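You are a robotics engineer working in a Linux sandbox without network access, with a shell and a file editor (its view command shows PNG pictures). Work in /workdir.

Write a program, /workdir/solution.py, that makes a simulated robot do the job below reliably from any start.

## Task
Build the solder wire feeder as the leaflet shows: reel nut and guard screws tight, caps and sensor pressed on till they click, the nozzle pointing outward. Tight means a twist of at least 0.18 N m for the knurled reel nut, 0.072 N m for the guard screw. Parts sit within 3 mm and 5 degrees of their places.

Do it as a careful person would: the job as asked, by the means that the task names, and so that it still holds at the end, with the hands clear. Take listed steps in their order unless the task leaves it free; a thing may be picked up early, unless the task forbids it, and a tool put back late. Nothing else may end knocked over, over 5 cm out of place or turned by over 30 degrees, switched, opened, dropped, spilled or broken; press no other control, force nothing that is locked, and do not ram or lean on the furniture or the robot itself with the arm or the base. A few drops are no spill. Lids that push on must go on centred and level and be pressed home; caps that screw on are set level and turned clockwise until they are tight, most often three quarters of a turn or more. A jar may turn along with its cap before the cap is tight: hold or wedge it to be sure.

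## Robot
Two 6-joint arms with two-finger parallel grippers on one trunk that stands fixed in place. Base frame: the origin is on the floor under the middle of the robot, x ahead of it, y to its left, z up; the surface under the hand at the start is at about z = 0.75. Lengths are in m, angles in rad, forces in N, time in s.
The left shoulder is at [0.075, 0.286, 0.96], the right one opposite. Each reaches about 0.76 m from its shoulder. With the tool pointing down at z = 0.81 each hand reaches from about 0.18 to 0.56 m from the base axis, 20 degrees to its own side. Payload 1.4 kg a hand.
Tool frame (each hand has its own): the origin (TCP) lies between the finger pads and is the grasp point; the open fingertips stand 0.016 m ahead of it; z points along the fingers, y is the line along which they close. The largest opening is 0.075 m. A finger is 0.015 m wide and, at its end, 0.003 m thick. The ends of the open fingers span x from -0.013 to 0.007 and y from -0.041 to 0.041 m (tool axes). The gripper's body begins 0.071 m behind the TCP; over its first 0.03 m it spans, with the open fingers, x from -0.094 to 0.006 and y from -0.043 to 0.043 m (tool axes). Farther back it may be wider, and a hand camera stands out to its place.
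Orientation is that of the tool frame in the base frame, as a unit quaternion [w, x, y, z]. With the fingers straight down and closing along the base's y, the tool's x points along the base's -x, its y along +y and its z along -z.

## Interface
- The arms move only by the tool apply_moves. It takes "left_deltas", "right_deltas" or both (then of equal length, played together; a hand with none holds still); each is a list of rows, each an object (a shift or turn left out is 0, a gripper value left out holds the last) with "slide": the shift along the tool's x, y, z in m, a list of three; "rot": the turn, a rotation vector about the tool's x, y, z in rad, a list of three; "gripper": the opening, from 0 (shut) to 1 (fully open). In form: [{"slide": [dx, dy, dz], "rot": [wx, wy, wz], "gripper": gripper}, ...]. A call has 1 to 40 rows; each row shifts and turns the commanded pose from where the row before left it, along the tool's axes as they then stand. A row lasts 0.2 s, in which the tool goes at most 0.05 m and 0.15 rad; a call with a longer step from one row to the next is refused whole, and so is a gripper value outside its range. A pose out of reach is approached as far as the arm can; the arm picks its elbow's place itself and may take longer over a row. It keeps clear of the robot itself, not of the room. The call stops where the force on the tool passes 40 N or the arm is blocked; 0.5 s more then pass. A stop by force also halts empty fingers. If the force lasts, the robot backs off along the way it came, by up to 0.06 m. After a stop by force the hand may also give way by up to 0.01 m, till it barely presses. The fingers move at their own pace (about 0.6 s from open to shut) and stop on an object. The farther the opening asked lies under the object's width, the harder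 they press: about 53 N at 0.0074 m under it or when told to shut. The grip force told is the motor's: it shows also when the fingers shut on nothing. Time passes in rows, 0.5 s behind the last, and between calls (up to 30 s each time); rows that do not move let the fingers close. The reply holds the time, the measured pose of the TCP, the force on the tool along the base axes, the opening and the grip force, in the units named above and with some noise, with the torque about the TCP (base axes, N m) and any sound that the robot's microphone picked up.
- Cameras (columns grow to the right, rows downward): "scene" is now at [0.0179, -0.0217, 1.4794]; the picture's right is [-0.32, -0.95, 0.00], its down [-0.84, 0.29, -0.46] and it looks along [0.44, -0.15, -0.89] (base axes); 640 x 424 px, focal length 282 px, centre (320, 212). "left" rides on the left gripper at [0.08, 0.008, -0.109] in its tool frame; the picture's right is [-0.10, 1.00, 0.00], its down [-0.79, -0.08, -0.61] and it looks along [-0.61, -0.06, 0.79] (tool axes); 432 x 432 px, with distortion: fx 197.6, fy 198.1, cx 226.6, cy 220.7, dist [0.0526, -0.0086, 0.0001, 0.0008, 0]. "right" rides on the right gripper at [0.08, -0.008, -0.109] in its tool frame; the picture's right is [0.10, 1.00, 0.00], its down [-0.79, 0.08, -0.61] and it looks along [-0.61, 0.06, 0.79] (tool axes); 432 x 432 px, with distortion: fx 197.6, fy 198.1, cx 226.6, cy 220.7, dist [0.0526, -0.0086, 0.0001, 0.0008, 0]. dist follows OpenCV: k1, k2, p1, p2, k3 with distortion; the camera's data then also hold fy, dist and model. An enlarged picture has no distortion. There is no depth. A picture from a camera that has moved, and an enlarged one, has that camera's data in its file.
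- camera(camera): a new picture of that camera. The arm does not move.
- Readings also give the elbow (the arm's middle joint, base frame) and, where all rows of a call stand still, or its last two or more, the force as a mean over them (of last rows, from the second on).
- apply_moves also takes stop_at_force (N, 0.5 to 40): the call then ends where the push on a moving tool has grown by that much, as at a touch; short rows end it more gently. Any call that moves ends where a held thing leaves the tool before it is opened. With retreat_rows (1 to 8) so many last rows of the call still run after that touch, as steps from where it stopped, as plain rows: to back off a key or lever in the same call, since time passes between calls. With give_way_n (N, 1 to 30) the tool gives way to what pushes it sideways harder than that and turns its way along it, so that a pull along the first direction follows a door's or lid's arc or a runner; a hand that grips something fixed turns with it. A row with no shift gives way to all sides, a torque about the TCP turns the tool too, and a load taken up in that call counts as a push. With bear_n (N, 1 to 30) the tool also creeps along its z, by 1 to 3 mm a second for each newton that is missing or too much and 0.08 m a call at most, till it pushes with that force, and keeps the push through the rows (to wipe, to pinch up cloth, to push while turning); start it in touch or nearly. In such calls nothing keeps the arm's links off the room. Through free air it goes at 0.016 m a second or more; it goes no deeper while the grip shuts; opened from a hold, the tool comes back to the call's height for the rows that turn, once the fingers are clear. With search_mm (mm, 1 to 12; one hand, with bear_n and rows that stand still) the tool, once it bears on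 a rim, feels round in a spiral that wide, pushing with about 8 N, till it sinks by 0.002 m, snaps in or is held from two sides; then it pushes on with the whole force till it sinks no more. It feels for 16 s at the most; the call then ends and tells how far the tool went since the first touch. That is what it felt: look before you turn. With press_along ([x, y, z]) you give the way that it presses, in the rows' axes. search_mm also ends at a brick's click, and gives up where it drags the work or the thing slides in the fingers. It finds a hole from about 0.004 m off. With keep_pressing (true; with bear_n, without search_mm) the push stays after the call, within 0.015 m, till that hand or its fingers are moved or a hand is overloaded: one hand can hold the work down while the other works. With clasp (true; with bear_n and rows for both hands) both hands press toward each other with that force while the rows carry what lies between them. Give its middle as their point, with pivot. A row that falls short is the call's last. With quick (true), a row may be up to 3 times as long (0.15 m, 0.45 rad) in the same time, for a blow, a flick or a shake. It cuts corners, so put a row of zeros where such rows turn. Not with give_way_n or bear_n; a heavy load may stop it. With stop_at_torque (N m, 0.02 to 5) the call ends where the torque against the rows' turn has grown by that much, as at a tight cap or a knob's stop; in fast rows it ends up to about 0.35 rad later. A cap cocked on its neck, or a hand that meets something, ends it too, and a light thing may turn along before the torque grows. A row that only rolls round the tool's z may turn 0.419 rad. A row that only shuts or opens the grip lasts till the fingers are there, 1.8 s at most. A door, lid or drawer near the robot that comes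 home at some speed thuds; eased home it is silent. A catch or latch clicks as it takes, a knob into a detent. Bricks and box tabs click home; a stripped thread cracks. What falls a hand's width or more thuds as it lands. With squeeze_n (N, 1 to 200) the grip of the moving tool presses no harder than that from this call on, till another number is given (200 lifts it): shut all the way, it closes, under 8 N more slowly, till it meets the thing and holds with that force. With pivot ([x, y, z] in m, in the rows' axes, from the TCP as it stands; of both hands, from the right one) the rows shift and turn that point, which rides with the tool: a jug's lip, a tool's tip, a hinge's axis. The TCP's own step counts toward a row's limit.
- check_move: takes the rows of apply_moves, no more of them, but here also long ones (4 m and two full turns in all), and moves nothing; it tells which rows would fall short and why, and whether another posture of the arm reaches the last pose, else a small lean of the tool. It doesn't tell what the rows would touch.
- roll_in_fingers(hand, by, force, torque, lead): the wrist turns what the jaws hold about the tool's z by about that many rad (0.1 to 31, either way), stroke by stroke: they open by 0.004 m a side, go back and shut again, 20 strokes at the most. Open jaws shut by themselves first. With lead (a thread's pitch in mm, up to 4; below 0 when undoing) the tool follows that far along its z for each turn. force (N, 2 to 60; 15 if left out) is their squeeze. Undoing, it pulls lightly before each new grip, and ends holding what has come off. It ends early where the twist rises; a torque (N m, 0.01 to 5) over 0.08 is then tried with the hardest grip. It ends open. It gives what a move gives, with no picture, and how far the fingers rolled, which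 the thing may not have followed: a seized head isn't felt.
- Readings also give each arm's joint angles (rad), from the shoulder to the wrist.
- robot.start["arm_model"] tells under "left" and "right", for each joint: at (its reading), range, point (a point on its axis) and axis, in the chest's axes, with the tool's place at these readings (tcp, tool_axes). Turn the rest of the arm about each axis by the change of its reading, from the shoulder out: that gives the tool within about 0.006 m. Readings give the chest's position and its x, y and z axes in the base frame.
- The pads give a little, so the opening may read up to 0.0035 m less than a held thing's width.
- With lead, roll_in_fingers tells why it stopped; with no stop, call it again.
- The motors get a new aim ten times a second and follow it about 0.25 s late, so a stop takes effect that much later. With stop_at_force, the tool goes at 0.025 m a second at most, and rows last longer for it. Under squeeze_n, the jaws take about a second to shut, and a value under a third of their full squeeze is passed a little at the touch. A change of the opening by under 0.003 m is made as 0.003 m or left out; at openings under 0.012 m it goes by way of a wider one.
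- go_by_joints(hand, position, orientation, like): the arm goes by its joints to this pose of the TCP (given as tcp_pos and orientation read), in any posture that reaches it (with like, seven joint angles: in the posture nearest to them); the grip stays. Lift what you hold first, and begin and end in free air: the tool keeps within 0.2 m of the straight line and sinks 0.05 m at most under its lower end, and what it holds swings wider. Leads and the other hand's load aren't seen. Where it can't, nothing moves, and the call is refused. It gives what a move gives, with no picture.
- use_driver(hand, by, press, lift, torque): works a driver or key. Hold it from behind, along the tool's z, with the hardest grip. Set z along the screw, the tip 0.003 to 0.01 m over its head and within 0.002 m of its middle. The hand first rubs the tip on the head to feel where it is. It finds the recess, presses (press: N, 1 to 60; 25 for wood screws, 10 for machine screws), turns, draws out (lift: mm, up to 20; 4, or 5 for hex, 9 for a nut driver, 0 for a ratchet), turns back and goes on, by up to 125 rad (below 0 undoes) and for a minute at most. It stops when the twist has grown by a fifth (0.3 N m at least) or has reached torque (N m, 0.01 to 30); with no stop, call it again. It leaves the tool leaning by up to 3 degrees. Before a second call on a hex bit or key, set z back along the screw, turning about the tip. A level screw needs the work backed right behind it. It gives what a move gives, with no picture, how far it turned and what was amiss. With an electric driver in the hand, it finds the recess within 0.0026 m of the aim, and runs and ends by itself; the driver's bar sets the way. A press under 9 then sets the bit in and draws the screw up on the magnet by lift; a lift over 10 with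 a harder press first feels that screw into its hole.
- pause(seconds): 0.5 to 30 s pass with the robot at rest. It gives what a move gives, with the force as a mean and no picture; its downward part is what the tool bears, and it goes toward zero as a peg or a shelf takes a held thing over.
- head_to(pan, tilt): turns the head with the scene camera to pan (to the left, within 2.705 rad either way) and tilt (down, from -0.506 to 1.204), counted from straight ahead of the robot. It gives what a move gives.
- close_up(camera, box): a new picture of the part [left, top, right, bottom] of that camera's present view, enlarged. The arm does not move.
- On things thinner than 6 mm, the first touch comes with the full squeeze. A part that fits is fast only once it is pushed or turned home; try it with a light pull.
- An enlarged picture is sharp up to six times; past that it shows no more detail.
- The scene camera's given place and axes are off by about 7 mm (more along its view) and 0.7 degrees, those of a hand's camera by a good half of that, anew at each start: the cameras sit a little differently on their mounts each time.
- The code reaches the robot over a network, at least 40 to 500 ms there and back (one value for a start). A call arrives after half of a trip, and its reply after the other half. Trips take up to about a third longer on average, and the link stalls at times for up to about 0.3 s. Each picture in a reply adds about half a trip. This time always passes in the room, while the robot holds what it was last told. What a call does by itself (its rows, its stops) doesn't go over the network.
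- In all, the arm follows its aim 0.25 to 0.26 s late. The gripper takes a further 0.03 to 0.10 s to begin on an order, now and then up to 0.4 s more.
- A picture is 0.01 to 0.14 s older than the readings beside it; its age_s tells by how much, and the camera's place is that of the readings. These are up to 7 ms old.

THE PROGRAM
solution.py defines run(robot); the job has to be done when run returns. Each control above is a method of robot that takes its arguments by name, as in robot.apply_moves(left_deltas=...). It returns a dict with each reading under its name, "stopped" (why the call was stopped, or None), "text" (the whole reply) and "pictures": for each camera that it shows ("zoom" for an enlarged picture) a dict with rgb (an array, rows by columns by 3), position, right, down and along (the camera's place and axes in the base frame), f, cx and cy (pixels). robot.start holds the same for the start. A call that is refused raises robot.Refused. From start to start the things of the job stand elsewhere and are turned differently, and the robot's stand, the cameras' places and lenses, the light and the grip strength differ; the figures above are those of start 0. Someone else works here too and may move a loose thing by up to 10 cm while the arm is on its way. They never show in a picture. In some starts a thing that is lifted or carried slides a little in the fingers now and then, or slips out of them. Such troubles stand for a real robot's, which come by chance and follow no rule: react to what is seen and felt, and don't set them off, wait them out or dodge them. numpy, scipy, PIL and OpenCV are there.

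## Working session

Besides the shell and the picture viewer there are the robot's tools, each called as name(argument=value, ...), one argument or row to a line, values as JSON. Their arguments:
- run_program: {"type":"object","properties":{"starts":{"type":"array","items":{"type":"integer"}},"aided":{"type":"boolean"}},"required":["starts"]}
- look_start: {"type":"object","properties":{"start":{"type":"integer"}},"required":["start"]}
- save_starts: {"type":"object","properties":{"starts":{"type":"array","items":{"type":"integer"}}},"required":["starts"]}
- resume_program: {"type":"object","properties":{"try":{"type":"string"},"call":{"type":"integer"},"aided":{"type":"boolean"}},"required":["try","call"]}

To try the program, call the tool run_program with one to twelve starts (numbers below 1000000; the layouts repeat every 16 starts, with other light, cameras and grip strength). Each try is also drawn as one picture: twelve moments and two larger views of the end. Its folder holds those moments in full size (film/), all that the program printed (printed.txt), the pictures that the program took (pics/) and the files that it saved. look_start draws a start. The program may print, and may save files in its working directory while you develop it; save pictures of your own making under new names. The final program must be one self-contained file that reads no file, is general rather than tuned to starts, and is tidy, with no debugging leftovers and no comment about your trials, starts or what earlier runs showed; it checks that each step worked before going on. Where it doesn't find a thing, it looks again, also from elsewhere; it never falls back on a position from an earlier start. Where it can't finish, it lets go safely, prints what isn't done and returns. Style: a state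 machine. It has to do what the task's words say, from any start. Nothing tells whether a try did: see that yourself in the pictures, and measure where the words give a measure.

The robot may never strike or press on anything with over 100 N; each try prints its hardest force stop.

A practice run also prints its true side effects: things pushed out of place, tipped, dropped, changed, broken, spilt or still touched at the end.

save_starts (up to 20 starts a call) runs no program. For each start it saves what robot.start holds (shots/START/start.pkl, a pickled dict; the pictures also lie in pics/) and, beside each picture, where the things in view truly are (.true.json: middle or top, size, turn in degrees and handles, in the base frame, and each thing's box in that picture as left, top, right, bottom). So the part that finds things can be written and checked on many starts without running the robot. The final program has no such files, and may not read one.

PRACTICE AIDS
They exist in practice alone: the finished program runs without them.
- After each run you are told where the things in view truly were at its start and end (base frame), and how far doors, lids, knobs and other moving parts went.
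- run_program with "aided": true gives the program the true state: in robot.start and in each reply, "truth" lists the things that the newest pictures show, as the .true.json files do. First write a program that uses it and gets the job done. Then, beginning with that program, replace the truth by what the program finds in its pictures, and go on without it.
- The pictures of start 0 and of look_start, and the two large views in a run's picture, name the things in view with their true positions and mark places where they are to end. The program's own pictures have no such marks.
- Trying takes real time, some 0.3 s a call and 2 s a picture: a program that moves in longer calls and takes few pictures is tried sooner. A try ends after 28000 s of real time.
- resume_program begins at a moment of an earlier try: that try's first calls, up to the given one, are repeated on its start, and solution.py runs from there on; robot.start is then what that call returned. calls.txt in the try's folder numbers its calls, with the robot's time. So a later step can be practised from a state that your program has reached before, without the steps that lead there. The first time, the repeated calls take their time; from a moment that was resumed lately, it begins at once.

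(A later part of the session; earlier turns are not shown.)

```bash
cd /workdir && cat src/f_arm.py && cat src/e_find.py
```

```text
# ---------------------------------------------------------------- the arms

SIDES = {"right": 1, "left": -1}
LIMITS = np.array([(-1.2, 2.2), (-1.535, 2.059), (0.42, 3.054), (-1.535, 1.535), (0.035, 3.106), (-2.059, 2.059)])
PARKED = np.array([-1.0, 0.0, 1.65, 1.45, pi / 2, -0.5])
UPPER_ARM, FOREARM, WRIST_DROP, WRIST = 0.264, (0.245, 0, 0.06), 0.074, (-0.044, 0, -0.1663)
DOWN = ry(pi)
FULLY_OPEN = 0.075
ROW_SLIDE, ROW_TURN, MOST_ROWS = 0.049, 0.148, 40
STILL = [{}, {}]
FLEX = 0.18 * MM


def shoulder(side):
    return np.array([0.06, -side * 0.3, 0.96])


def links(side, joints):
    """The poses of the forearm, of the wrist's first link and of the tool."""
    q = np.moveaxis(joints, -1, 0)
    forearm = shift(*shoulder(side)) @ rz(side * q[0]) @ shift(0.02) @ ry(q[1]) @ shift(z=UPPER_ARM) @ ry(q[2] - pi / 2)
    wrist = forearm @ shift(*FOREARM) @ ry(q[3] - pi / 2)
    tool = wrist @ shift(z=-WRIST_DROP) @ rx(side * (pi / 2 - q[4])) @ rz(-side * q[5]) @ shift(*WRIST) @ DOWN
    return forearm, wrist, tool


def forward(side, joints):
    return links(side, joints)[2]


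def inverse(side, tools):
    """Joint angles for tool poses; a pose out of reach gives angles beyond the limits."""
    wrist = apply(tools, WRIST) - shoulder(side)
    swing, fore = heading(wrist), norm(FOREARM)
    m = rz(-swing) @ tools @ DOWN
    pitch = np.arctan2(m[..., 0, 2], m[..., 2, 2])
    out = norm(wrist[..., :2], axis=-1) - 0.02 + WRIST_DROP * sin(pitch)
    up = wrist[..., 2] + WRIST_DROP * cos(pitch)
    span = np.hypot(out, up).clip(0.02, UPPER_ARM + fore - 1e-6)
    lift = np.arctan2(out, up) - np.arccos((UPPER_ARM ** 2 + span ** 2 - fore ** 2) / (2 * UPPER_ARM * span))
    elbow = (np.arccos((span ** 2 - UPPER_ARM ** 2 - fore ** 2) / (2 * UPPER_ARM * fore))
             + np.arctan2(FOREARM[2], FOREARM[0]))
    return np.stack([side * swing, lift, elbow, pitch - lift - elbow + pi,
                     pi / 2 + side * np.arcsin(m[..., 1, 2].clip(-1, 1)),
                     -side * np.arctan2(m[..., 1, 0], m[..., 1, 1])], -1)


def slack(joints):
    """How far each joint is from its nearer limit."""
    return np.minimum(joints - LIMITS[:, 0], LIMITS[:, 1] - joints)


def pointing(azimuth, tilt):
    """The tool with its jaws closing level and its fingers tilted from straight down toward that azimuth."""
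    return rz(azimuth) @ ry(-tilt) @ DOWN


def small_pose(values):
    return pose(rot(values[3:]), values[:3])


def camera_pose(picture):
    axes = np.array([picture["right"], picture["down"], picture["along"]]).T
    return pose(Rotation.from_matrix(axes).as_matrix(), picture["position"])


class Stuck(Exception):
    """The job can't go on."""


class Link:
    """The robot and the latest of each of its readings."""

    def __init__(self, robot):
        self.robot, self.reply, self.clicks = robot, robot.start, 0

    def __call__(self, control, **arguments):
        try:
            reply = getattr(self.robot, control)(**arguments)
        except self.robot.Refused as refusal:
            raise Stuck(f"the robot refused {control}: {refusal}") from None
        self.reply = {**self.reply, **reply}
        self.clicks += any(line.startswith("heard") and ("snap" in line or "click" in line)
                           for line in reply["text"].splitlines())
        return reply


class Arm:
    """One arm. Poses are those of the real tool: the readings, corrected by offsets of the joints and the tool."""

    def __init__(self, link, name, calibration):
        self.link, self.name, self.side, self.calibration = link, name, SIDES[name], calibration
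        self.lens = {key: value for key, value in link.reply["pictures"][name].items() if key != "rgb"}
        self.mount = inv(self.read) @ camera_pose(self.lens)
        self.aim, self.holding, self.held, self.doubt = self.read, None, None, 0.0

    def reading(self, what):
        return np.array(self.link.reply[f"{self.name}_{what}"])

    @property
    def offsets(self):
        return self.calibration.state[self.calibration.share(self.name)]

    @property
    def read(self):
        return pose(Rotation.from_quat(np.roll(self.reading("orientation"), -1)).as_matrix(), self.reading("tcp_pos"))

    @property
    def joints(self):
        return inverse(self.side, self.read)

    @property
    def width(self):
        return float(self.reading("gripper_width"))

    @property
    def tool(self):
        return self.tool_at(self.joints)

    @property
    def aimed(self):
        return self.tool_at(inverse(self.side, self.aim))

    @property
    def push(self):
        """How hard the hand bears down."""
        return self.reading("ft_force")[2]

    def tool_at(self, joints, offsets=None):
        offsets = self.offsets if offsets is None else offsets
        return forward(self.side, joints + offsets[:6]) @ small_pose(offsets[6:])

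    def solve(self, tools):
        return inverse(self.side, tools @ inv(small_pose(self.offsets[6:]))) - self.offsets[:6]

    def nearest(self, tools):
        return self.solve(tools).clip(LIMITS[:, 0] + 0.01, LIMITS[:, 1] - 0.01)

    def jaws(self, margin=0.5 * MM):
        return jaws_shape(round(self.width / MM)), self.tool, margin

    def in_hand(self):
        """The jaws and what they hold, as things that hide others."""
        return [self.jaws(1.5 * MM)] + ([(self.holding.shape, self.tool @ self.held, MM)] if self.holding else [])

    def line(self, start, end):
        """The joint angles along the straight way between two poses."""
        return self.nearest(np.array([blend(start, end, share) for share in np.linspace(0, 1, 12)]))

    def rows(self, legs, pace=1.0):
        """Rows along legs of joint angles, eased at the ends of each; the aim moves on with them."""
        rows = []
        for leg in legs:
            poses = forward(self.side, leg)
            effort = np.cumsum([0] + [max(np.divide(gap(a, b), (ROW_SLIDE, ROW_TURN))) + 1e-9
                                      for a, b in zip(poses, poses[1:])])
            speed = np.ones(int(effort[-1] / (0.96 * pace) + 2.25))
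            speed[[0, -1]] = 0.45, 0.3
            marks = np.cumsum(speed) / speed.sum() * effort[-1]
            for goal in forward(self.side, np.array([np.interp(marks, effort, q) for q in leg.T]).T):
                count, start = int(max(np.divide(gap(self.aim, goal), (ROW_SLIDE, ROW_TURN)))) + 1, self.aim
                for k in range(count):
                    step = inv(self.aim) @ blend(start, goal, (k + 1) / count)
                    rows.append({"slide": step[:3, 3].tolist(), "rot": rotvec(step).tolist()})
                    self.aim = self.aim @ step
        return rows

    def play(self, rows, trust=0.3, **options):
        """Send rows; true if nothing hindered them. The aim is then drawn toward the readings by the share trust."""
        for first in range(0, len(rows), MOST_ROWS):
            reply = self.link("apply_moves", **{self.name + "_deltas": rows[first:first + MOST_ROWS]}, **options)
            if reply["stopped"]:
                self.aim = self.read
                return False
            if "out of reach" in reply["text"] or "leant on" in reply["text"]:
                for row in reversed(rows[first + MOST_ROWS:]):
                    self.aim = self.aim @ inv(pose(rot(row.get("rot", (0, 0, 0))), row.get("slide", 0)))
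                return False
        self.trust(trust)
        return True

    def trust(self, share):
        """Take that share of the gap between aim and readings for the soft joints' doing, to be made up from now on."""
        self.aim = pose(blend(self.aim, self.read, share / 3)[:3, :3], blend(self.aim, self.read, share)[:3, 3])

    def travel(self, legs, opening=None, pace=1.0):
        rows = self.rows(legs, pace)
        if opening is not None:
            rows[0]["gripper"] = min(opening / FULLY_OPEN, 1.0)
        return self.play(rows + STILL)

    def glide(self, goal, pace=0.6, trust=0.3):
        return self.play(self.rows([self.line(self.aimed, goal)], pace) + STILL, trust)

    def settle(self, goal, across, upward, tries=3):
        """Go to a pose in free air and correct what the soft joints leave; true if it got near."""
        for _ in range(tries):
            if not self.glide(goal):
                return False
            miss = self.tool[:3, 3] - goal[:3, 3]
            if norm(miss[:2]) < across and abs(miss[2]) < upward:
                return True
            self.trust(0.45)
        return norm(miss[:2]) < across + 2 * MM and abs(miss[2]) < upward + 2.5 * MM

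    def press(self, force, rows=5):
        """Bear straight down with that force; the aim follows the hand."""
        down = unit((forward(self.side, self.solve(shift(z=-0.005) @ self.tool)) - self.read)[:3, 3])
        if self.play([{}] * rows, 0.0, bear_n=force, press_along=(down @ self.aim[:3, :3]).tolist()):
            self.aim = shift(*down * ((self.read - self.aim)[:3, 3] @ down + MM)) @ self.aim

    def touch_down(self):
        """Go down till the hand rests lightly on something; the height of the fingertips there."""
        self.press(4, 8)
        return apply(self.tool, fingers(self.width, FINGERTIP))[:, 2].min()

    def is_held_down(self):
        """Whether a light pull upward meets resistance; if that is unclear, it pulls a little farther."""
        start = shift(z=FLEX * self.push) @ self.tool
        for rise in (5 * MM, 9 * MM):
            self.glide(shift(z=rise) @ start, 0.1, 0.0)
            resistance = 2 * (start[2, 3] + rise - self.tool[2, 3]) / MM - self.push
            print("  pull", start[2, 3] + rise - self.tool[2, 3], self.reading("ft_force"), "%.1f" % resistance)  # DEV
            if not 5 < resistance < 12:
                break
        self.glide(start, 0.1, 0.0)
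        return resistance >= 12

    def grip(self, opening, **options):
        self.play([{"gripper": float(np.clip(opening / FULLY_OPEN, 0, 1))}], 0.0, **options)
        return self.width

    def look(self, points, border=0.0):
        """An enlarged picture of these points and a border round them."""
        seen = apply(inv(self.tool @ self.mount), points)
        flat = seen[:, :2] / seen[:, 2:].clip(0.02)
        pixels = flat * (1 + self.lens["dist"][0] * (flat ** 2).sum(1, keepdims=True).clip(0, 2)) * self.lens["f"]
        pixels = (pixels + (self.lens["cx"], self.lens["cy"])).clip(0, 432)
        half = int(np.clip(np.ptp(pixels, axis=0).max() / 2 + border * self.lens["f"] / seen[:, 2].mean(), 36, 200))
        u, v = np.clip((pixels.min(0) + pixels.max(0)) / 2, half, 432 - half).astype(int).tolist()
        picture = self.link("close_up", camera=self.name, box=[u - half, v - half, u + half, v + half])["pictures"]["zoom"]
        return View(picture, self.tool @ self.mount)

    def find_camera(self):
        """Work out how the camera sits from how it sees the open fingers."""
        views = [self.look(apply(self.tool, [(0, side * self.width / 2, -0.005)]), 0.03) for side in (1, -1)]
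        jaws, tool, _ = self.jaws()
        start = blend(*(slide_match(view, jaws, tool, (), 0.008)[0] for view in views), 0.5)
        for reach in (14, 5):
            fit = Fit(views, jaws, start, (0.004,) * 3 + (0.006,) * 3, expected=tool, reach=reach)
            start = fit.pose
        if fit.quality > 0.4:
            self.mount = inv(fit.pose) @ tool @ self.mount
        return fit.quality > 0.4


class Calibration:
    """A Kalman filter over both arms' offsets, the bench's level and the place of the chassis."""

    ARM_DOUBT = np.r_[radians([1.2, 0.7, 0.7, 2, 2, 2]), [0.003] * 3, [0.008] * 3]
    PLAY = np.r_[[0.0006] * 3, [0.0035] * 3]

    def __init__(self):
        self.state = np.r_[np.zeros(24), 0.75, 0, 0, 0]
        self.doubt = np.diag(np.r_[self.ARM_DOUBT, self.ARM_DOUBT, 0.003, 0, 0, 0] ** 2)

    @staticmethod
    def share(name):
        return slice(0, 12) if name == "right" else slice(12, 24)

    @property
    def level(self):
        return self.state[24]

    def chassis(self, state=None):
        level, x, y, yaw = (self.state if state is None else state)[24:]
        return shift(x, y, level) @ rz(yaw)

    def place_chassis(self, frame, distance, angle):
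        self.state[25:] = *frame[:2, 3], heading(frame[:, 0])
        self.loosen(distance, angle)

    def loosen(self, distance, angle):
        self.doubt[25:, 25:] += np.diag(np.square([distance, distance, angle]))

    def learn(self, arm, fit):
        """Take in a fit of the chassis to a picture from where the arm stands."""
        joints, seen, share = arm.joints, inv(arm.tool) @ fit.pose, self.share(arm.name)

        def miss(state):
            one, two = arm.tool_at(joints, state[share]) @ seen, self.chassis(state)
            return np.r_[apply(one, CHASSIS.middle) - apply(two, CHASSIS.middle), rotvec(one @ inv(two))]

        now = miss(self.state)
        slope = np.array([miss(self.state + step) - now for step in 1e-5 * np.eye(len(self.state))]).T / 1e-5
        play = slope[:, share][:, 6:] * self.PLAY
        noise = play @ play.T + 4 * fit.doubt
        moved = now @ np.linalg.solve(slope @ self.doubt @ slope.T + noise, now) > 25
        self.loosen(*((0.03, 0.2) if moved else (0.0002, 0.001)))
        gain = self.doubt @ slope.T @ inv(slope @ self.doubt @ slope.T + noise)
        self.state -= gain @ now
        self.doubt -= gain @ slope @ self.doubt
        self.doubt = (self.doubt + self.doubt.T) / 2


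# ---------------------------------------------------------------- finding things

def sweep(view, shape, frame, yaws, span, others=()):
    """The places near a pose where a shape matches at each of some turns about its origin, best first."""
    found = [slide_match(view, shape, turned(frame, rz(yaw), frame[:3, 3]), others, span) for yaw in yaws]
    return [frame for frame, _ in sorted(found, key=lambda match: -match[1])]


def fits_from(view, shape, guesses, leeway, span, others, reach):
    for guess in guesses:
        start, _ = slide_match(view, shape, guess, others, span)
        rough = Fit([view], shape, start, leeway, others, reach=reach)
        yield Fit([view], shape, rough.pose, leeway, others, expected=start, reach=4)


def best_fit(view, shape, guesses, leeway, span, others=(), reach=10):
    return max(fits_from(view, shape, guesses, leeway, span, others, reach), key=lambda fit: fit.quality)


SURVEY_LEEWAY = (0.02, 0.02, 0.012, 0.012, 0.012, 0.1)


def find_chassis(coarse, fine, level, shape, others, before=None):
    """The chassis anywhere on the bench; if it was seen before, it is still about the same way round."""
    middle = coarse.on_level(coarse.size / 2, level)
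    plates = sweep(coarse, DECK_PLATE, shift(*middle), radians(np.arange(0, 180, 3)), 0.65)[:2]
    guesses = [plate @ rz(yaw) for plate in plates for yaw in (0, pi)]
    if before is not None:
        guesses = [before] + [guess for guess in guesses if gap(guess, before)[1] < pi / 2]
    return best_fit(fine, shape, guesses, SURVEY_LEEWAY, 0.01, others)


def find_tool_stand(coarse, fine, level):
    yellow = blobs((coarse.tints[..., 1] > 0.9) & (coarse.tints[..., 0] > -0.4), 100)
    if not yellow:
        return None
    driver = coarse.on_level(yellow[0].mean(0), level + 0.17) - 0.17 * UP
    guesses = sweep(coarse, TOOL_STAND, shift(*driver), radians(np.arange(0, 360, 5)), 0.04)[:2]
    return best_fit(fine, TOOL_STAND, guesses, SURVEY_LEEWAY, 0.01)


def bench_outline(view, level):
    """The corners of the convex part of the bench top that this view shows."""
    patches = blobs(grown(grown(view.green, -3), 3), 0.03 * view.green.size)
    return view.on_level(cv2.convexHull(np.vstack(patches))[:, 0], level)


def overlap(one, other):
    """The outline of what two convex outlines on one level share."""
    _, corners = cv2.intersectConvexConvex(np.float32(one[:, :2]), np.float32(other[:, :2]))
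    return one if corners is None else np.c_[corners[:, 0], np.full(len(corners), one[0, 2])]


def colour_of(view, inside):
    """The tints of the pixels inside that aren't bench, against those of the bench around them."""
    own, around = inside & ~view.green, view.green & ~inside
    if own.sum() < 6 or around.sum() < 6:
        return None
    return np.median(view.tints[own], axis=0) - np.median(view.tints[around], axis=0)


def likeness(view, kind, fit, others, leniency):
    """How well a part lying on the bench in the fitted pose explains the picture, from 0 to 1."""
    part, mm = [(kind.shape, fit.pose)], view.scale(fit.pose[:3, 3]) * MM
    inside, known = view.mask(part, -0.4 * mm), view.mask(others, 1.5 * mm)
    ring = view.mask(part, 3.5 * mm) & ~view.mask(part, 1.5 * mm) & ~known
    if (inside & ~known).sum() > 0.25 * inside.sum():
        inside &= ~known
    colour = colour_of(view, inside)
    if colour is None or not ring.any():
        return 0.0
    filled = min(1.0, (~view.green[inside]).mean() / 0.65)
    shown = min(1.0, fit.length / (view.outline(kind.shape, fit.pose)[3].sum() + 1) / 0.5)
    return fit.quality * filled * shown * view.green[ring].mean() / (1 + (kind.mismatch(colour) / leniency) ** 4)


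def best_cover(view, image, stencil_of, frame, span, axis, turns, toll=0.0):
    """A screw, shifted across the line of sight and turned about an axis, where its stencil covers most of an image."""
    middle = apply(frame, SCREW.shape.middle)
    mm, pixel = view.scale(middle) * MM, view.pixel(middle)
    low = np.int32(pixel - 14 * mm)
    near = View(dict(rgb=np.zeros((int(28 * mm),) * 2), f=view.f, cx=0.5, cy=0.5), view.camera)
    near.centre = view.centre - low
    column, row = np.meshgrid(*map(np.arange, view.size))
    allowed = np.hypot(column - pixel[0], row - pixel[1]) < span / MM * mm + 1

    def match(turn):
        start = turned(frame, pose(rot(turn * axis)), middle)
        score = cv2.filter2D(np.float32(image), -1, stencil_of(near, start), anchor=(np.int32(pixel) - low).tolist(),
                             borderType=cv2.BORDER_CONSTANT)
        _, best, _, place = cv2.minMaxLoc(np.float32(score * allowed))
        return best - toll * turn ** 2, turn, shift(*view.camera[:3, :2] @ (place - np.int32(pixel)) / mm * MM) @ start

    best = max(map(match, radians(turns)), key=lambda one: one[0])
    for step in radians((7, 3.5, 1.7)):
        best = max(best, match(best[1] - step), match(best[1] + step), key=lambda one: one[0])
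    return best[0], best[2]


def fit_screw(view, frame, span, others):
    """A screw's sides mirror the bench, so its grey core is matched instead of its edges: its likeness and pose."""
    mm = view.scale(frame[:3, 3]) * MM

    def stencil_of(near, place):
        core, whole = near.mask([(SCREW_CORE, place)]), near.mask([(SCREW.shape, place)])
        return (core + 0.3 * (whole & ~core) - 1.2 * (grown(whole, 3 * mm) & ~grown(whole, 0.6 * mm))) / core.sum()

    wood = view.tints[..., 1] > 0.2 + (np.median(view.tints[view.green][:, 1]) if view.green.any() else 0.1)
    grey = cv2.GaussianBlur((1 - view.greenness) * ~wood * ~view.mask(others, mm), (0, 0), 0.3 * mm)
    return best_cover(view, grey, stencil_of, frame, span, UP, np.arange(0, 360, 15) if abs(frame[2, 2]) < 0.9 else [0])


def fit_profile(view, expected, jaws, tool):
    """The pose of a held screw that is seen against the bench along the closing line, or None."""
    fingers = best_fit(view, jaws, [tool], (0.006,) * 3 + (0.03,) * 3, 0.018, reach=8)
    view.camera = tool @ PROFILE_SHIFT @ inv(fingers.pose) @ view.camera
    mm = view.scale(tool[:3, 3]) * MM
    beside = ~view.mask([(jaws, tool @ PROFILE_SHIFT)], 0.6 * mm)
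    _, frame = best_cover(view, (0.65 - view.greenness) * beside, lambda near, place: near.mask([(SCREW.shape, place)]) / mm ** 2,
                          expected, 0.008, tool[:3, 1], np.arange(-45, 46, 9), 3)
    inside, around = (view.mask([(SCREW.shape, frame)], grow * mm) & beside for grow in (0, 4))
    shown, stray = (inside & ~view.green).sum() / mm ** 2, (around & ~inside & ~view.green).sum() / mm ** 2
    print("   profile %.2f" % fingers.quality, shown, stray, delta(frame, expected, np.zeros(3), tool[:3, :3]))  # DEV
    return frame if fingers.quality > 0.55 and shown > 6 + 2 * stray else None


def fit_lying(view, kind, frame, span, others, leniency=3):
    """A part near that pose on the bench, at whatever turn: its likeness, with that leniency on colour, and pose."""
    middle, level = apply(frame, kind.shape.middle), apply(frame, kind.shape.cloud)[:, 2].min()
    half = (kind.shape.radius + span + 0.008) * view.scale(middle)
    view = view.cut(view.pixel(middle) - half, view.pixel(middle) + half)
    if kind is SCREW:
        score, place = fit_screw(view, frame, span, others)
        return score, standing(view.eye, kind.shape, place, level)
    matches = [slide_match(view, kind.shape, turned(frame, rz(yaw), middle), others, span) for yaw in kind.yaws(frame)]
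    likeliest = [match for match, _ in sorted(matches, key=lambda one: -one[1])[:3]]
    leeway = (0.01, 0.01, 0.003, 0.008, 0.008, 1e-4 if kind.folds == ROUND and upright(frame) else 0.2)
    reach, fits = np.clip(1.5 * MM * view.scale(middle), 3, 10), []
    for guess in [standing(view.eye, kind.shape, match, level) for match in likeliest] + [likeliest[0], matches[0][0]]:
        start, _ = slide_match(view, kind.shape, guess, others, 0.002)
        expected = standing(view.eye, kind.shape, start, level)
        rough = Fit([view], kind.shape, start, leeway, others, expected, reach=reach)
        fits.append(Fit([view], kind.shape, rough.pose, leeway, others, expected, reach=4))
    fit = max(fits, key=lambda one: one.merit)
    return likeness(view, kind, fit, others, leniency), fit.pose


def fit_resting(view, kind, frame, span, others):
    """A part near that pose on the bench, in that rest or else in another: its likeness and pose."""
    foot = np.r_[apply(frame, kind.shape.middle)[:2], apply(frame, kind.shape.cloud)[:, 2].min()]
    score, seen = fit_lying(view, kind, frame, span, others, 6)
    for rest in kind.rests:
        if score < 0.62 and rest[2, :3] @ frame[2, :3] < 0.98:
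            other, place = fit_lying(view, kind, shift(*foot) @ rest, span, others, 6)
            score, seen = max((score, seen), (other - 0.1, place), key=lambda one: one[0])
    return score, seen


def fit_perched(view, kind, guesses, span, others):
    """A part on the chassis, near one of these poses: its likeness and pose."""
    shape = kind.shape
    matches = sorted(((*slide_match(view, shape, guess, others, span), guess) for guess in guesses), key=lambda one: -one[1])
    starts = [standing(view.eye, shape, frame, apply(guess, shape.cloud)[:, 2].min()) for frame, _, guess in matches[:20]]
    leeway = (0.01,) * 3 + (0.2,) * 3 if kind is GUARD else (0.01, 0.01, 0.001, 0.008, 0.008, 0.2)
    fit = max(fits_from(view, shape, starts, leeway, 0.003, others, 14),
              key=lambda one: one.merit * (1 if kind is GUARD or upright(one.pose) else 0.88))
    colour = colour_of(view, view.mask([(shape, fit.pose)], -2))
    shown = min(1.0, fit.length / (view.outline(shape, fit.pose)[3].sum() + 1) / 0.5)
    return 0.0 if colour is None else fit.quality * shown / (1 + (kind.mismatch(colour) / 4) ** 4), fit.pose


def fit_held(view, kind, expected, tool, others):
    """A part between the fingers: near where it is expected, or wherever it has slid or swung to."""
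    def refined(start, slide, swing):
        skew = 0.06 if kind is SCREW else 0.008
        leeway = (slide, 0.0005, slide, skew, swing, 0.05 if kind.folds == 6 else skew)
        rough = Fit([view], kind.shape, start, leeway, others, axes=tool[:3, :3], reach=14)
        fit = Fit([view], kind.shape, rough.pose, leeway, others, start, tool[:3, :3], reach=4)
        return fit.quality + slide_match(view, kind.shape, fit.pose, others, 0.0)[1], fit

    pads, across = apply(tool, (0, 0, 0.01)), tool[:3, 1]
    askew = np.cross(across, expected[:3, 2])
    swung = [turned(expected, pose(rot(swing * across + skew * askew)), pads)
             for skew in radians((0, 7, -7)[:3 if kind is SCREW else 1]) for swing in radians(np.arange(-40, 41, 8))]
    matches = [slide_match(view, kind.shape, frame, others, 0.008, across) for frame in swung]
    plain = [refined(frame, 0.002, 0.02) for frame in (expected, matches[5][0])]
    slid = [refined(frame, 0.004, 0.1) for frame, _ in sorted(matches, key=lambda one: -one[1])[:3]]
    toll = 1.0 if kind is SCREW else 0.5
    slid = [(worth - 0.08 - toll * abs(rotvec(fit.pose @ inv(expected)) @ across), fit) for worth, fit in slid]
    _, fit = max(plain + slid, key=lambda one: one[0])
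    fit.pose = expected @ kind.nearest_turn(inv(expected) @ fit.pose, np.eye(4))
    return fit


def fit_in_place(view, step, frame, others):
    """The part of a step near that pose: too high or too low, or, if it is the guard, rocked on its posts."""
    shape, fits = step.kind.shape, []
    starts = [shift(z=rise * MM) @ frame for rise in range(-6 if step.pitch else 0, 11, 2)]
    leeway = (0.0007, 0.0007, 0.004, 0.02, 0.02, 0.03)
    if step is GUARD_PLATE:
        starts += [frame @ turned(np.eye(4), ry(side * angle), (side * 4 * MM, 0, 2.5 * MM))
                   for side, angle in product((1, -1), radians(np.arange(4, 33, 4)))]
        leeway = (0.0007, 0.0007, 0.001, 0.02, 0.05, 0.03)
    for start in sorted(starts, key=lambda start: -slide_match(view, shape, start, others, 0.0015)[1])[:3]:
        rough = Fit([view], shape, start, leeway, others, axes=frame[:3, :3], reach=12)
        fits.append(Fit([view], shape, rough.pose, leeway, others, start, frame[:3, :3], reach=4))
    return max(fits, key=lambda fit: fit.quality)


def grounded(shape, frame, level):
    """That pose, raised or lowered till the shape stands on that level."""
    return shift(z=level - apply(frame, shape.cloud)[:, 2].min()) @ frame


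def standing(eye, shape, frame, level):
    """That pose, slid along the line of sight till the shape stands on that level."""
    ray = apply(frame, shape.middle) - eye
    return shift(*ray * (level - apply(frame, shape.cloud)[:, 2].min()) / min(ray[2], -0.01)) @ frame


def tempered(eye, shape, fitted, expected, doubt):
    """A fitted pose, slid along the line of sight toward an expected one: a small thing's size tells its distance badly."""
    ray, miss = apply(fitted, shape.middle) - eye, apply(expected, shape.middle) - apply(fitted, shape.middle)
    blur, way = norm(ray) * 0.1 * MM / shape.radius, unit(ray)
    doubt += 0.6 * norm(np.cross(miss, way))
    return shift(*way * (miss @ way) * blur ** 2 / (blur ** 2 + doubt ** 2)) @ fitted


def within_reach(point):
    return min(norm(point[:2] - shoulder(side)[:2]) for side in (1, -1)) < 0.72 and abs(point[1]) < 0.68


def find_parts(view, kinds, bench, others):
    """The parts of these kinds on the bench outline, as (likeness, kind, pose), and the mask of what is left."""
    level, found, others, tried = bench[0, 2], [], list(others), set()
    mm = view.scale(view.on_level(view.size / 2, level)) * MM
    for _ in range(2):
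        left = view.cover([bench], -1.5 * mm) & ~view.green & ~view.mask(others, 2 * mm)
        for patch in blobs(left, 12 * mm ** 2):
            if patch.tobytes() in tried or np.ptp(patch, axis=0).max() > 150 * mm or not within_reach(
                    view.on_level(patch.mean(0), level)):
                continue
            tried.add(patch.tobytes())
            best = max(readings_of(view, kinds, patch, level, others), key=lambda one: one[0], default=(0,))
            if best[0] > 0.4:
                found.append(best)
                others.append((best[1].shape, best[2], 0.0))
    return sorted(found, key=lambda one: -one[0]), left & ~view.mask(others, 2 * mm)


def readings_of(view, kinds, patch, level, others):
    """What a patch in the picture may be."""
    low, high = patch.min(0), patch.max(0)
    near = view.cut(low - 25, high + 25)
    inside = cv2.fillPoly(np.zeros(near.green.shape, np.uint8), [np.int32(patch + near.centre - view.centre)], 1)
    colour = colour_of(near, inside > 0)
    for kind in kinds:
        if colour is None or kind.mismatch(colour) > 4:
            continue
        for rank, rest in enumerate(kind.rests):
            height = apply(rest, kind.shape.middle)[2]
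            frame = shift(*view.on_level((low + high) / 2, level + height) - apply(rest, kind.shape.middle)) @ rest
            size = cv2.contourArea(cv2.convexHull(np.float32(view.pixel(apply(frame, kind.shape.cloud)))))
            if 0.2 < inside.sum() / size < 2.5:
                span = abs(norm(high - low) / 2 / view.scale(frame[:3, 3]) - kind.shape.radius) + 0.005
                score, place = fit_lying(view, kind, frame, span, others)
                yield score - 0.08 * (rank > 0), kind, place
                if score > 0.7:
                    break
```

```bash
cd /workdir && cat src/j_job.py
```

```text
# ---------------------------------------------------------------- the job

PECKS = np.array([(0, 0), (1, 0), (-1, 0), (0, 1), (0, -1), (2, 0), (-2, 0)])


class Job(Cell):
    """The state machine. Each state is a method that returns the next one."""

    def __init__(self, robot):
        super().__init__(robot)
        self.todo, self.tries, self.barred, self.refuted, self.trouble = list(STEPS), Counter(), [], [], None
        self.picture = self.found = self.hiding = self.looks = self.perches = self.last_seen = None
        self.arm = self.part = self.move = self.turning = self.target = self.sighted = self.shown = None
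        self.aside = self.peck = self.nudge = None

    def advance(self, state):
        try:
            return state()
        except Stuck as trouble:
            if self.trouble:
                return self.report
            self.trouble = trouble
            return self.give_up

    @property
    def step(self):
        return self.todo[0]

    def count(self, what):
        """Count something that happens within the present step, and tell how often it has."""
        self.tries[len(self.todo), what] += 1
        return self.tries[len(self.todo), what]

    def attempt(self, failure, most):
        count = self.count(failure)
        if count > most:
            raise Stuck(failure.format(self.step.kind.name))
        return count

    def wanted(self):
        """How many parts of each kind have to be lying about."""
        kinds = Counter(step.kind for step in dict.fromkeys(self.todo) if step not in self.fitted)
        return kinds - Counter(arm.holding for arm in self.arms)

    def missing(self):
        return self.wanted() - Counter(part.kind for part in self.loose)

    def planner(self, part):
        relief = self.relief(part)
        spots = free_spots(relief, self.bench, part.kind.shape.radius)
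        return Planner(self.arms, relief, part.kind, self.step.goals(self.chassis), self.step.rise, spots, self.barred)

    def best_move(self, part):
        planner, frame = self.planner(part), part.lying(self.level)
        move = planner.plan(frame)
        return move if move.cost < np.inf else planner.snatch(frame, self.relief())

    def still_holds(self):
        return self.arm.width > self.move.width - 4 * MM

    def carry(self, rise):
        """Carry the held part to that height over its goal and see how it sits in the fingers; true if all went well."""
        arm, tool = self.arm, self.move.goal @ inv(self.arm.held)
        if self.still_holds() and not self.go(arm, shift(z=rise) @ tool):
            self.barred += [(arm, tool)] * self.still_holds()
            return False
        if self.still_holds():
            self.sight_held(arm)
        return self.still_holds()

    def let_go(self, rise):
        arm = self.arm
        arm.glide(arm.tool, trust=0.0)
        arm.grip(self.relief().roomy(arm.tool, self.move.opening))
        arm.holding = None
        arm.glide(arm.tool_at(ascent(arm, arm.joints, arm.tool[2, 3] + rise)[-1]))

    # ---- states: finding out where things are

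    def begin(self):
        rows = {arm.name + "_deltas": arm.rows([np.linspace(arm.joints, PARKED, 30)]) for arm in self.arms}
        count = max(map(len, rows.values()))
        self.link("apply_moves", **{key: some + [{}] * (count - len(some)) for key, some in rows.items()})
        self.link("head_to", **HEAD)
        for arm in self.arms:
            arm.aim = arm.read
            if not (arm.find_camera() or arm.find_camera()):
                raise Stuck("a hand's camera doesn't show its fingers")
        return self.survey

    def survey(self):
        """Take the whole bench in from the head, and find the chassis there."""
        self.attempt("the chassis or the {} isn't found", 8)
        for arm in self.arms:
            self.park(arm)
        self.picture = self.scene_picture()
        coarse, fine = self.from_above(self.picture)
        self.bench = bench_outline(fine, self.level)
        if self.stand is None:
            stand = find_tool_stand(coarse, fine, self.level)
            self.stand = stand.pose if stand and stand.quality > 0.4 else None
        before = None if self.hiding is None else self.chassis
        found = find_chassis(coarse, fine, self.level, self.assembly(), self.on_bench(), before)
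        if found.quality < 0.55:
            return self.survey
        if before is not None and np.less(gap(found.pose, before), (0.006, 0.03)).all():
            return self.take_stock
        self.found = found.pose
        self.calibration.place_chassis(found.pose, 0.012, 0.02)
        unknown = fine.cover([self.bench]) & ~fine.green & ~fine.mask(self.things(), 8)
        self.clutter = slabs_of_clutter(fine, unknown, self.level)
        return self.calibrate if before is None else self.take_stock

    def calibrate(self):
        """See the chassis from several postures of each arm, which shows how arms and head are really set."""
        deck = apply(self.chassis, rectangle(200, 80, DECK + 8) * MM)
        for arm in self.arms:
            earlier = []
            for _ in range(6):
                goal, _ = self.vantage(arm, deck, earlier)
                if goal is None or len(earlier) == 3:
                    break
                self.go(arm, goal)
                if self.sight_chassis(arm, apply(self.chassis, CHASSIS.cloud), 0.02 if earlier else 0.045) is not None:
                    earlier.append(arm.joints)
            if not earlier:
                return self.survey
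        self.scene_fix = self.chassis @ inv(self.found) @ self.scene_fix
        if self.stand is not None:
            self.stand = self.chassis @ inv(self.found) @ self.stand
        return self.take_stock

    def take_stock(self):
        """Find the loose parts in the head's picture; known ones that it doesn't show are kept in mind."""
        _, view = self.from_above(self.picture)
        known, self.loose, self.picture, self.bench = self.loose, [], None, bench_outline(view, self.level)
        found, left = find_parts(view, list(self.wanted()), self.bench, self.things())
        found = [(score - 0.25 * sum(norm(frame[:2, 3] - spot[:2]) < 0.02 for spot in self.refuted), Part(kind, frame))
                 for score, kind, frame in found]
        for part in [part for score, part in sorted(found, key=lambda one: -one[0]) if score > 0.4] + known:
            if self.missing()[part.kind] and all(norm(part.middle - other.middle) > 0.012 for other in self.loose):
                self.loose.append(part)
        self.clutter = slabs_of_clutter(view, left, self.level)
        points, odds = self.hiding_places(view, left)
        if self.last_seen is not None:
            odds *= 1 + 20 * np.exp(-(norm(points[:, :2] - self.last_seen[:2], axis=1) / 0.1) ** 2)
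        self.hiding, self.looks = (points, odds), 0
        if not self.tries[len(self.todo), "fell"]:
            return self.search
        spots = apply(self.chassis, np.array([(x, 0, DECK) for x in (46, -20, -80, 90)]) * MM)
        self.perches = sorted(spots, key=lambda spot: -norm(spot - self.last_seen))
        return self.search_chassis

    def search_chassis(self):
        """A part that has come off its place or slipped from the fingers may lie on the chassis."""
        if not self.perches or not self.missing()[self.step.kind]:
            return self.search
        spot = self.perches.pop()
        points = circle(0.08, spot[2] + 0.02, spot, 12)
        (goal, shown), arm = max(((self.vantage(arm, points), arm) for arm in self.arms), key=lambda one: one[0][1].sum())
        if shown.any() and self.go(arm, goal):
            self.sight_chassis(arm, apply(self.chassis, CHASSIS.cloud), 0.008)
            self.sight_perch(arm, self.step.kind, spot)
        return self.search_chassis

    def search(self):
        """Look with a hand's camera for what the head's has missed."""
        points, odds = self.hiding
        if not self.missing() or any(arm.holding for arm in self.arms) or not (odds > 0.02).any() or self.looks > 10:
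            return self.choose
        sample = points[self.random.choice(len(points), 300, p=odds / odds.sum())]
        close = norm(sample[:, None] - sample, axis=-1) < 0.07
        sample = sample[close[close.sum(1).argmax()]][:40]
        (goal, shown), arm = max(((self.vantage(arm, sample), arm) for arm in self.arms), key=lambda one: one[0][1].sum())
        odds[norm(points[:, None] - sample, axis=-1).min(1) < 0.015] *= 0.4
        self.looks += 1 if shown.any() else 0.3
        if not shown.any():
            return self.search
        self.go(arm, goal)
        view, middle = arm.look(sample[shown], 0.025), sample[shown].mean(0)
        patch = overlap(circle(0.26, self.level, middle, 12), self.bench)
        found, _ = find_parts(view, list(self.missing()), patch, arm.in_hand() + self.things())
        for score, kind, frame in found:
            if self.missing()[kind] and score > 0.5:
                self.loose.append(Part(kind, frame))
        seen = view.holds(view.pixel(points), 25) & (norm(points - middle, axis=1) < 0.12)
        for shape, frame, _ in arm.in_hand() + self.things():
            seen[seen] = ~shape.hides(apply(inv(frame), view.eye), apply(inv(frame), points[seen]), 3 * MM)
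        odds[seen] *= 0.02
        return self.search

    # ---- states: bringing a part to its place

    def choose(self):
        if not self.todo:
            return self.finish
        if self.step in self.fitted:
            return self.fasten if self.step.pitch else self.check
        if self.arm and self.arm.holding:
            return self.replan
        plans = [(self.best_move(part), part) for part in self.loose if part.kind is self.step.kind]
        if not plans:
            return self.survey
        self.move, self.part = min(plans, key=lambda plan: plan[0].cost)
        if self.move.cost == np.inf:
            self.attempt("the {} can't be reached", 3)
            return self.doubt
        self.arm = self.move.arm
        cramped = self.part.kind is SCREW and self.move.askew is not None
        return self.inspect if cramped and self.part.inspector is not self.arm else self.pick

    def inspect(self):
        """Look at a part from where the view is free, as it isn't from where the hand is to take it."""
        self.attempt("the {} can't be picked up", 24)
        arm, part, shape = self.arm, self.part, self.part.kind.shape
        heights = apply(part.lying(self.level), shape.cloud)[:, 2] + 3 * MM
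        top = np.r_[part.middle[:2], heights.max()]
        goal, _ = self.vantage(arm, np.vstack([circle(2 * shape.radius, heights.min(), top, 12), [top] * 6]))
        part.inspector = None
        if goal is None or not self.go(arm, goal) or not self.sight_part(arm, part, 0.02, self.level + MM, 3.5 * MM):
            return self.doubt
        part.inspector = arm
        return self.choose

    def pick(self):
        self.attempt("the {} can't be picked up", 24)
        part, move, arm, expected = self.part, self.move, self.arm, self.part.pose
        relief, goal = self.relief(part), part.lying(self.level) @ move.approach
        opening = relief.roomy(goal, move.opening) if move.askew is None else move.opening
        if not self.go(arm, shift(z=PICK_RISE) @ goal, opening):
            return self.miss
        if not self.sight_part(arm, part, 0.014, self.level + MM, 3.5 * MM) and part.inspector is not arm:
            return self.inspect
        distance, angle = gap(expected, part.pose)
        goal = part.lying(self.level + MM) @ move.approach
        if angle > 0.2 or distance > 0.003 and self.relief(part).cost(arm, goal[None], opening, 0.0)[0] > move.cost + 1:
            return self.choose
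        there = self.reach_round(arm, part, move.approach)
        off = inv(arm.tool) @ part.pose @ move.approach
        if not there or arm.grip(0, squeeze_n=200) < 2.5 * MM:
            return self.miss
        if move.askew is None and abs(arm.width + MM - move.width) > 2.5 * MM:
            return self.miss
        arm.holding, arm.doubt, move.width = part.kind, 1.2 * MM * (part.kind is not SCREW), arm.width + MM
        arm.held = shift(off[0, 3], 0, off[2, 3]) @ ry(rotvec(off)[1]) @ inv(move.grip)
        self.loose.remove(part)
        self.nudge = None
        arm.glide(shift(z=PICK_RISE) @ arm.tool)
        return self.set_aside if move.goal is None else self.show if move.rest is None else self.stage

    def doubt(self):
        """The part isn't where it was thought to be, or not to be had there: look again, less ready to believe it."""
        self.loose.remove(self.part)
        self.refuted.append(self.part.middle)
        self.last_seen = self.part.middle
        return self.survey

    def miss(self):
        """Back away from a grip that didn't work out, and prefer others from now on."""
        self.barred.append((self.arm, self.part.pose @ self.move.approach))
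        self.part.inspector = None
        self.let_go(PICK_RISE)
        return self.choose

    def lost(self):
        self.arm.holding, self.last_seen = None, self.arm.tool[:3, 3]
        self.count("fell")
        return self.survey

    def replan(self):
        """The part has slid in the fingers or the chassis has moved: go on from there, if the hand can."""
        if not self.still_holds():
            return self.lost
        move = self.planner(self.part).mount_as_held(self.move)
        if move.cost == np.inf:
            self.barred.append((self.arm, self.move.goal @ self.move.grip))
            return self.set_aside
        self.move = move
        return self.hover

    def set_aside(self):
        if not self.still_holds():
            return self.lost
        self.attempt("the {} can't be put down", 8)
        move = self.planner(self.part).put_down(self.move, self.part.pose[2, :3])
        if move.cost == np.inf:
            raise Stuck("there is no room to put the %s down" % self.part.kind.name)
        self.move = move
        return self.stage

    def stage(self):
        """Set the part down on the bench, to take it anew."""
        arm, move = self.arm, self.move
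        if not self.carry(0.02):
            return self.set_aside
        if np.greater(gap(inv(arm.held), move.grip), (0.005, 0.12)).any():
            return self.set_aside
        arm.glide(shift(z=0.007) @ move.goal @ inv(arm.held))
        arm.touch_down()
        print("put", delta(arm.tool @ arm.held, move.goal), arm.reading("ft_force"))  # DEV
        self.let_go(PICK_RISE)
        self.loose.append(Part(self.part.kind, move.rest))
        return self.finish if self.trouble else self.choose

    def show(self):
        """A screw is too small for the hand's camera to tell how it sits, so the head has a look from the side."""
        arm = self.arm
        if self.step.kind is SCREW and self.still_holds():
            self.sight_profile(arm)
        self.shown = arm.held
        return self.replan if np.greater(gap(inv(arm.held), self.move.grip), (0.005, 0.08)).any() else self.hover

    def hover(self):
        """Hold the part over its place and look at both."""
        self.attempt("the {} can't be brought over its place", 40)
        arm, step, move = self.arm, self.step, self.move
        self.target = inv(self.chassis) @ move.goal
        if not self.carry(step.rise):
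            return self.replan
        if step.kind is SCREW and gap(arm.held, self.shown)[0] > 2 * MM and self.count("slid") < 5:
            return self.show
        self.sighted, self.aside = self.sight_guard(arm, step) if step.kind is SCREW else (self.sight_place(arm, step), np.zeros(3))
        if self.sighted is None:
            return self.survey
        if step is SCREWS[0] and (self.aside is None or self.aside.any()) and self.count("guard off") <= 4:
            self.todo.insert(0, GUARD_PLATE)
            return self.set_aside
        if self.aside is None:
            self.attempt("the guard isn't seen on its posts", 3)
            return self.set_aside
        needed = self.sighted @ self.target @ inv(arm.held)
        return self.replan if np.greater(gap(needed, move.goal @ move.grip), (0.005, 0.08)).any() else self.insert

    def insert(self):
        """Lower the part onto its place; each further try aims a little to another side."""
        arm, step, clicks = self.arm, self.step, self.link.clicks
        tries = self.attempt("the {} won't go on", 3 * len(PECKS)) - 1
        across = unit((self.sighted @ self.target @ inv(arm.held))[:3, 1] * (1, 1, 0))
        peck = step.play * PECKS[tries % len(PECKS)] @ [np.cross(across, UP), across]
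        self.peck, self.nudge = peck if self.nudge is None else self.peck + self.nudge, None

        def tool(height):
            return shift(*self.aside + self.peck + (height - step.release) * UP) @ self.sighted @ self.target @ inv(arm.held)

        def height():
            print("  at", delta(arm.tool, tool(step.release)), arm.reading("ft_force"))  # DEV
            return arm.tool[2, 3] - tool(0)[2, 3] + FLEX * max(arm.push, 0)

        if not arm.settle(tool(step.entry + 3 * MM), 0.6 * MM, 1.5 * MM, 4):
            self.barred.append((arm, tool(step.release)))
            return self.replan
        if step.kind is SCREW:
            arm.glide(tool(step.release), 0.07, 0.0)
            height()  # DEV
            return self.steer
        arm.glide(tool(max(step.entry - 8 * MM, step.release - 3 * MM)), 0.07, 0.0)
        entered = height() < step.entry + (2 if step.shallow else -3) * MM
        if entered and not step.clicks and not step.shallow:
            arm.glide(tool(step.release - 3 * MM), 0.14, 0.0)
        if step.clicks and self.link.clicks == clicks and self.still_holds():
            for force in (18, 24, 30):
                arm.press(force)
                if height() > step.release + 4 * MM or self.link.clicks > clicks or not self.still_holds():
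                    break
            arm.press(4)
        seated = self.link.clicks > clicks if step.clicks else entered and height() < step.release + 4 * MM
        if not self.still_holds():
            return self.release
        if seated and (step is not REEL_NUT or self.thread_catches()):
            return self.release
        return self.withdraw

    def steer(self):
        """The guard gives way to a screw that enters off its middle.

        One that is well in is steered till the guard sits true; one that isn't is drawn back and aimed anew."""
        arm, step, entered = self.arm, self.step, False
        for _ in range(4):
            chassis, off = self.sight_guard(arm, step)
            if off is None or not self.still_holds():
                break
            depth = step.place(chassis, step.entry)[2, 3] - (arm.tool @ arm.held)[2, 3]
            print("   depth", depth)  # DEV
            entered = depth > (2.4 if off.any() else 1.5) * MM
            if not entered:
                self.nudge = -0.8 * MM * unit(off) if off.any() else None
                break
            if depth > 2.5 * MM and not off.any():
                return self.release
            arm.settle(shift(*-off + (depth + step.release - step.entry) * UP) @ arm.tool, 0.5 * MM, MM, 2)
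        return self.withdraw if self.still_holds() and not (entered and arm.is_held_down()) else self.release

    def thread_catches(self):
        """Turn the nut on as far as the hand can, and try it with a light pull."""
        arm, angles = self.arm, radians(np.arange(0, 181, 5))
        tools = turned(arm.aimed, rz(-angles), (arm.tool @ arm.held)[:3, 3])
        free = self.relief().cost(arm, shift(z=5 * MM) @ tools, self.move.opening, 0.025) < 3
        tools[:, 2, 3] -= self.step.pitch * angles / (2 * pi)
        count = 3 + np.argmin(np.r_[free[3:], False])
        arm.play(arm.rows([arm.nearest(tools[:count])], 0.6) + STILL, 0.0, stop_at_torque=self.step.torque / 2)
        print("  caught after", 5 * count, arm.tool[2, 3] - (self.sighted @ self.target @ inv(arm.held))[2, 3], arm.reading("ft_force"))  # DEV
        return arm.is_held_down()

    def withdraw(self):
        """Lift a part that didn't go on; after a round of tries it is put down to be taken anew."""
        arm, step = self.arm, self.step
        arm.glide(shift(z=(self.sighted @ self.target)[2, 3] + step.rise - (arm.tool @ arm.held)[2, 3]) @ arm.aimed, 0.3, 0.0)
        return self.show if self.tries[len(self.todo), "the {} won't go on"] % len(PECKS) else self.set_aside

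    def release(self):
        self.let_go(self.step.rise)
        self.fitted[self.step] = self.target
        return self.check

    def check(self):
        """See that the part sits where it should by now, from elsewhere too if need be."""
        step, arm, tightened = self.step, self.arm, self.step.pitch and self.todo.count(self.step) == 1
        chassis, seen = self.sight_fitted(arm, step)
        if seen is None:
            goal, _ = self.vantage(arm, apply(self.chassis @ self.fitted[step], step.kind.shape.cloud[::7]) + 3 * MM * UP)
            if goal is not None and self.go(arm, goal):
                chassis, seen = self.sight_fitted(arm, step)
        if chassis is None:
            self.todo.pop(0)
            return self.survey
        if seen is None:
            return self.gone
        off = (seen - self.fitted[step])[:3, 3]
        astray = off[2] > (3 if step.pitch else 4.5) * MM and not step.clicks
        if step is GUARD_PLATE:
            astray = norm(off[:2]) > 1.8 * MM or off[2] > 2.2 * MM or gap(seen, self.fitted[step])[1] > 0.07
        elif step.kind is SCREW and not tightened:
            astray = off[2] > 0 or np.any(self.sight_guard(arm, step)[1])
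        if astray and self.count("astray") <= 3:
            self.sighted, self.target = chassis, seen
            return self.fasten if tightened else self.gone if step is GUARD_PLATE else self.retake
        self.todo.pop(0)
        return self.choose

    def retake(self):
        """Take hold again of a part that sits askew in its place."""
        arm, tool = self.arm, self.sighted @ self.target @ inv(self.arm.held)
        self.go(arm, shift(z=self.step.rise) @ tool, self.move.opening)
        arm.settle(tool, 1.3 * MM, MM)
        arm.grip(0, squeeze_n=200)
        if self.step.pitch and arm.is_held_down():
            self.let_go(self.step.rise)
            self.todo.pop(0)
            return self.choose
        arm.holding = self.step.kind
        del self.fitted[self.step]
        return self.withdraw

    def gone(self):
        """The part isn't in its place: it has to be found and set on again."""
        if self.step.pitch and self.todo.count(self.step) == 1:
            self.todo.insert(0, self.step)
        self.last_seen = (self.chassis @ self.fitted.pop(self.step))[:3, 3]
        self.count("fell")
        return self.survey

    # ---- states: tightening

    def fasten(self):
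        """Bring the open fingers round a screw's head or the nut."""
        self.attempt("the {} can't be gripped to turn it", 6)
        step, relief = self.step, self.relief(self.step)
        point, width = step.place(self.chassis, step.floor)[:3, 3], step.kind.holds[0][1]
        turning = max((Turning(arm, relief, point, width, tilt) for arm, tilt in product(self.arms, TILTS)),
                      key=lambda one: one.worth)
        if turning.worth == -np.inf:
            raise Stuck("the %s can't be reached to turn it" % step.kind.name)
        self.turning, self.arm, arm = turning, turning.arm, turning.arm
        print("  turning", arm.name, round(degrees(turning.span)), tilt_of(turning.tool))  # DEV
        self.go(arm, turning.at(0, 0.03), turning.opening)
        self.sighted = self.sight_place(arm, step)
        if self.sighted is None:
            return self.survey
        turning.point = step.place(self.sighted, step.floor)[:3, 3]
        if norm(turning.point - point) > 0.006:
            return self.fasten
        arm.settle(turning.at(0, 0.007), 1.2 * MM, 2 * MM)
        if step.kind is SCREW:
            floor = arm.touch_down()
            print("  floor", floor - turning.point[2], arm.reading("ft_force"))  # DEV
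            turning.point[2] = floor + 1.2 * MM
            arm.glide(turning.at(0, 2.5 * MM))
        return self.stroke

    def stroke(self):
        """Turn clockwise once: briskly while it runs free, slowly and with the full grip once it is snug."""
        step, turning, arm = self.step, self.turning, self.arm
        self.attempt("the {} won't come tight", 12 + int(24 * pi / turning.span))
        arm.settle(turning.at(0), 1.0 * MM, 0.5 * MM)
        if abs(arm.grip(0, squeeze_n=200 if turning.snug else step.squeeze) - turning.width + MM) > 2 * MM:
            arm.grip(turning.opening)
            arm.glide(turning.at(0, 0.03))
            return self.fasten if self.sight_fitted(arm, step)[1] is not None or self.count("unseen") < 3 else self.gone
        span, pace, share = (min(turning.span, 0.9), 0.2, 1.0) if turning.snug else (turning.span, 0.9, 0.6)
        sink = 0.5 * MM + step.pitch * span / (2 * pi)
        arm.play(arm.rows([turning.arc((0, span), (0, -sink))], pace), 0.0, stop_at_torque=share * step.torque)
        angle, resists = turning.angle(), "torque" in (self.link.reply["stopped"] or "")
        turning.done += angle  # DEV
        print("  turned %.0f of %.0f" % (degrees(angle), degrees(turning.done)), resists, "w%.1f" % (arm.width * 1000), (arm.tool - turning.at(angle))[:3, 3] * 1000, arm.reading("ft_force"), arm.reading("torque") * 100)  # DEV
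        tight, turning.snug = turning.snug and resists, resists
        legs = [turning.arc((angle, angle), (0, 4 * MM)), turning.arc((angle, 0), (4 * MM, 4 * MM))]
        arm.play([{"gripper": turning.opening / FULLY_OPEN}] + arm.rows(legs))
        if not tight:
            return self.stroke
        arm.glide(turning.at(0, 0.03))
        self.fitted[step] = step.place(np.eye(4), step.seat)
        return self.check

    # ---- states: the end

    def give_up(self):
        return self.set_aside if self.arm and self.arm.holding else self.finish

    def finish(self):
        for arm in self.arms:
            self.park(arm)
        return self.report

    def report(self):
        if self.todo:
            undone = [("tighten the " if step in self.fitted or step in self.todo[:k] else "fit the ") + step.kind.name
                      for k, step in enumerate(self.todo)]
            print(f"Stopped: {self.trouble}. Not done: {', '.join(undone)}.")
        else:
            print("The feeder is built.")


def run(robot):
    job = Job(robot)
    state = job.begin
    while state:
        state = job.advance(state)
```

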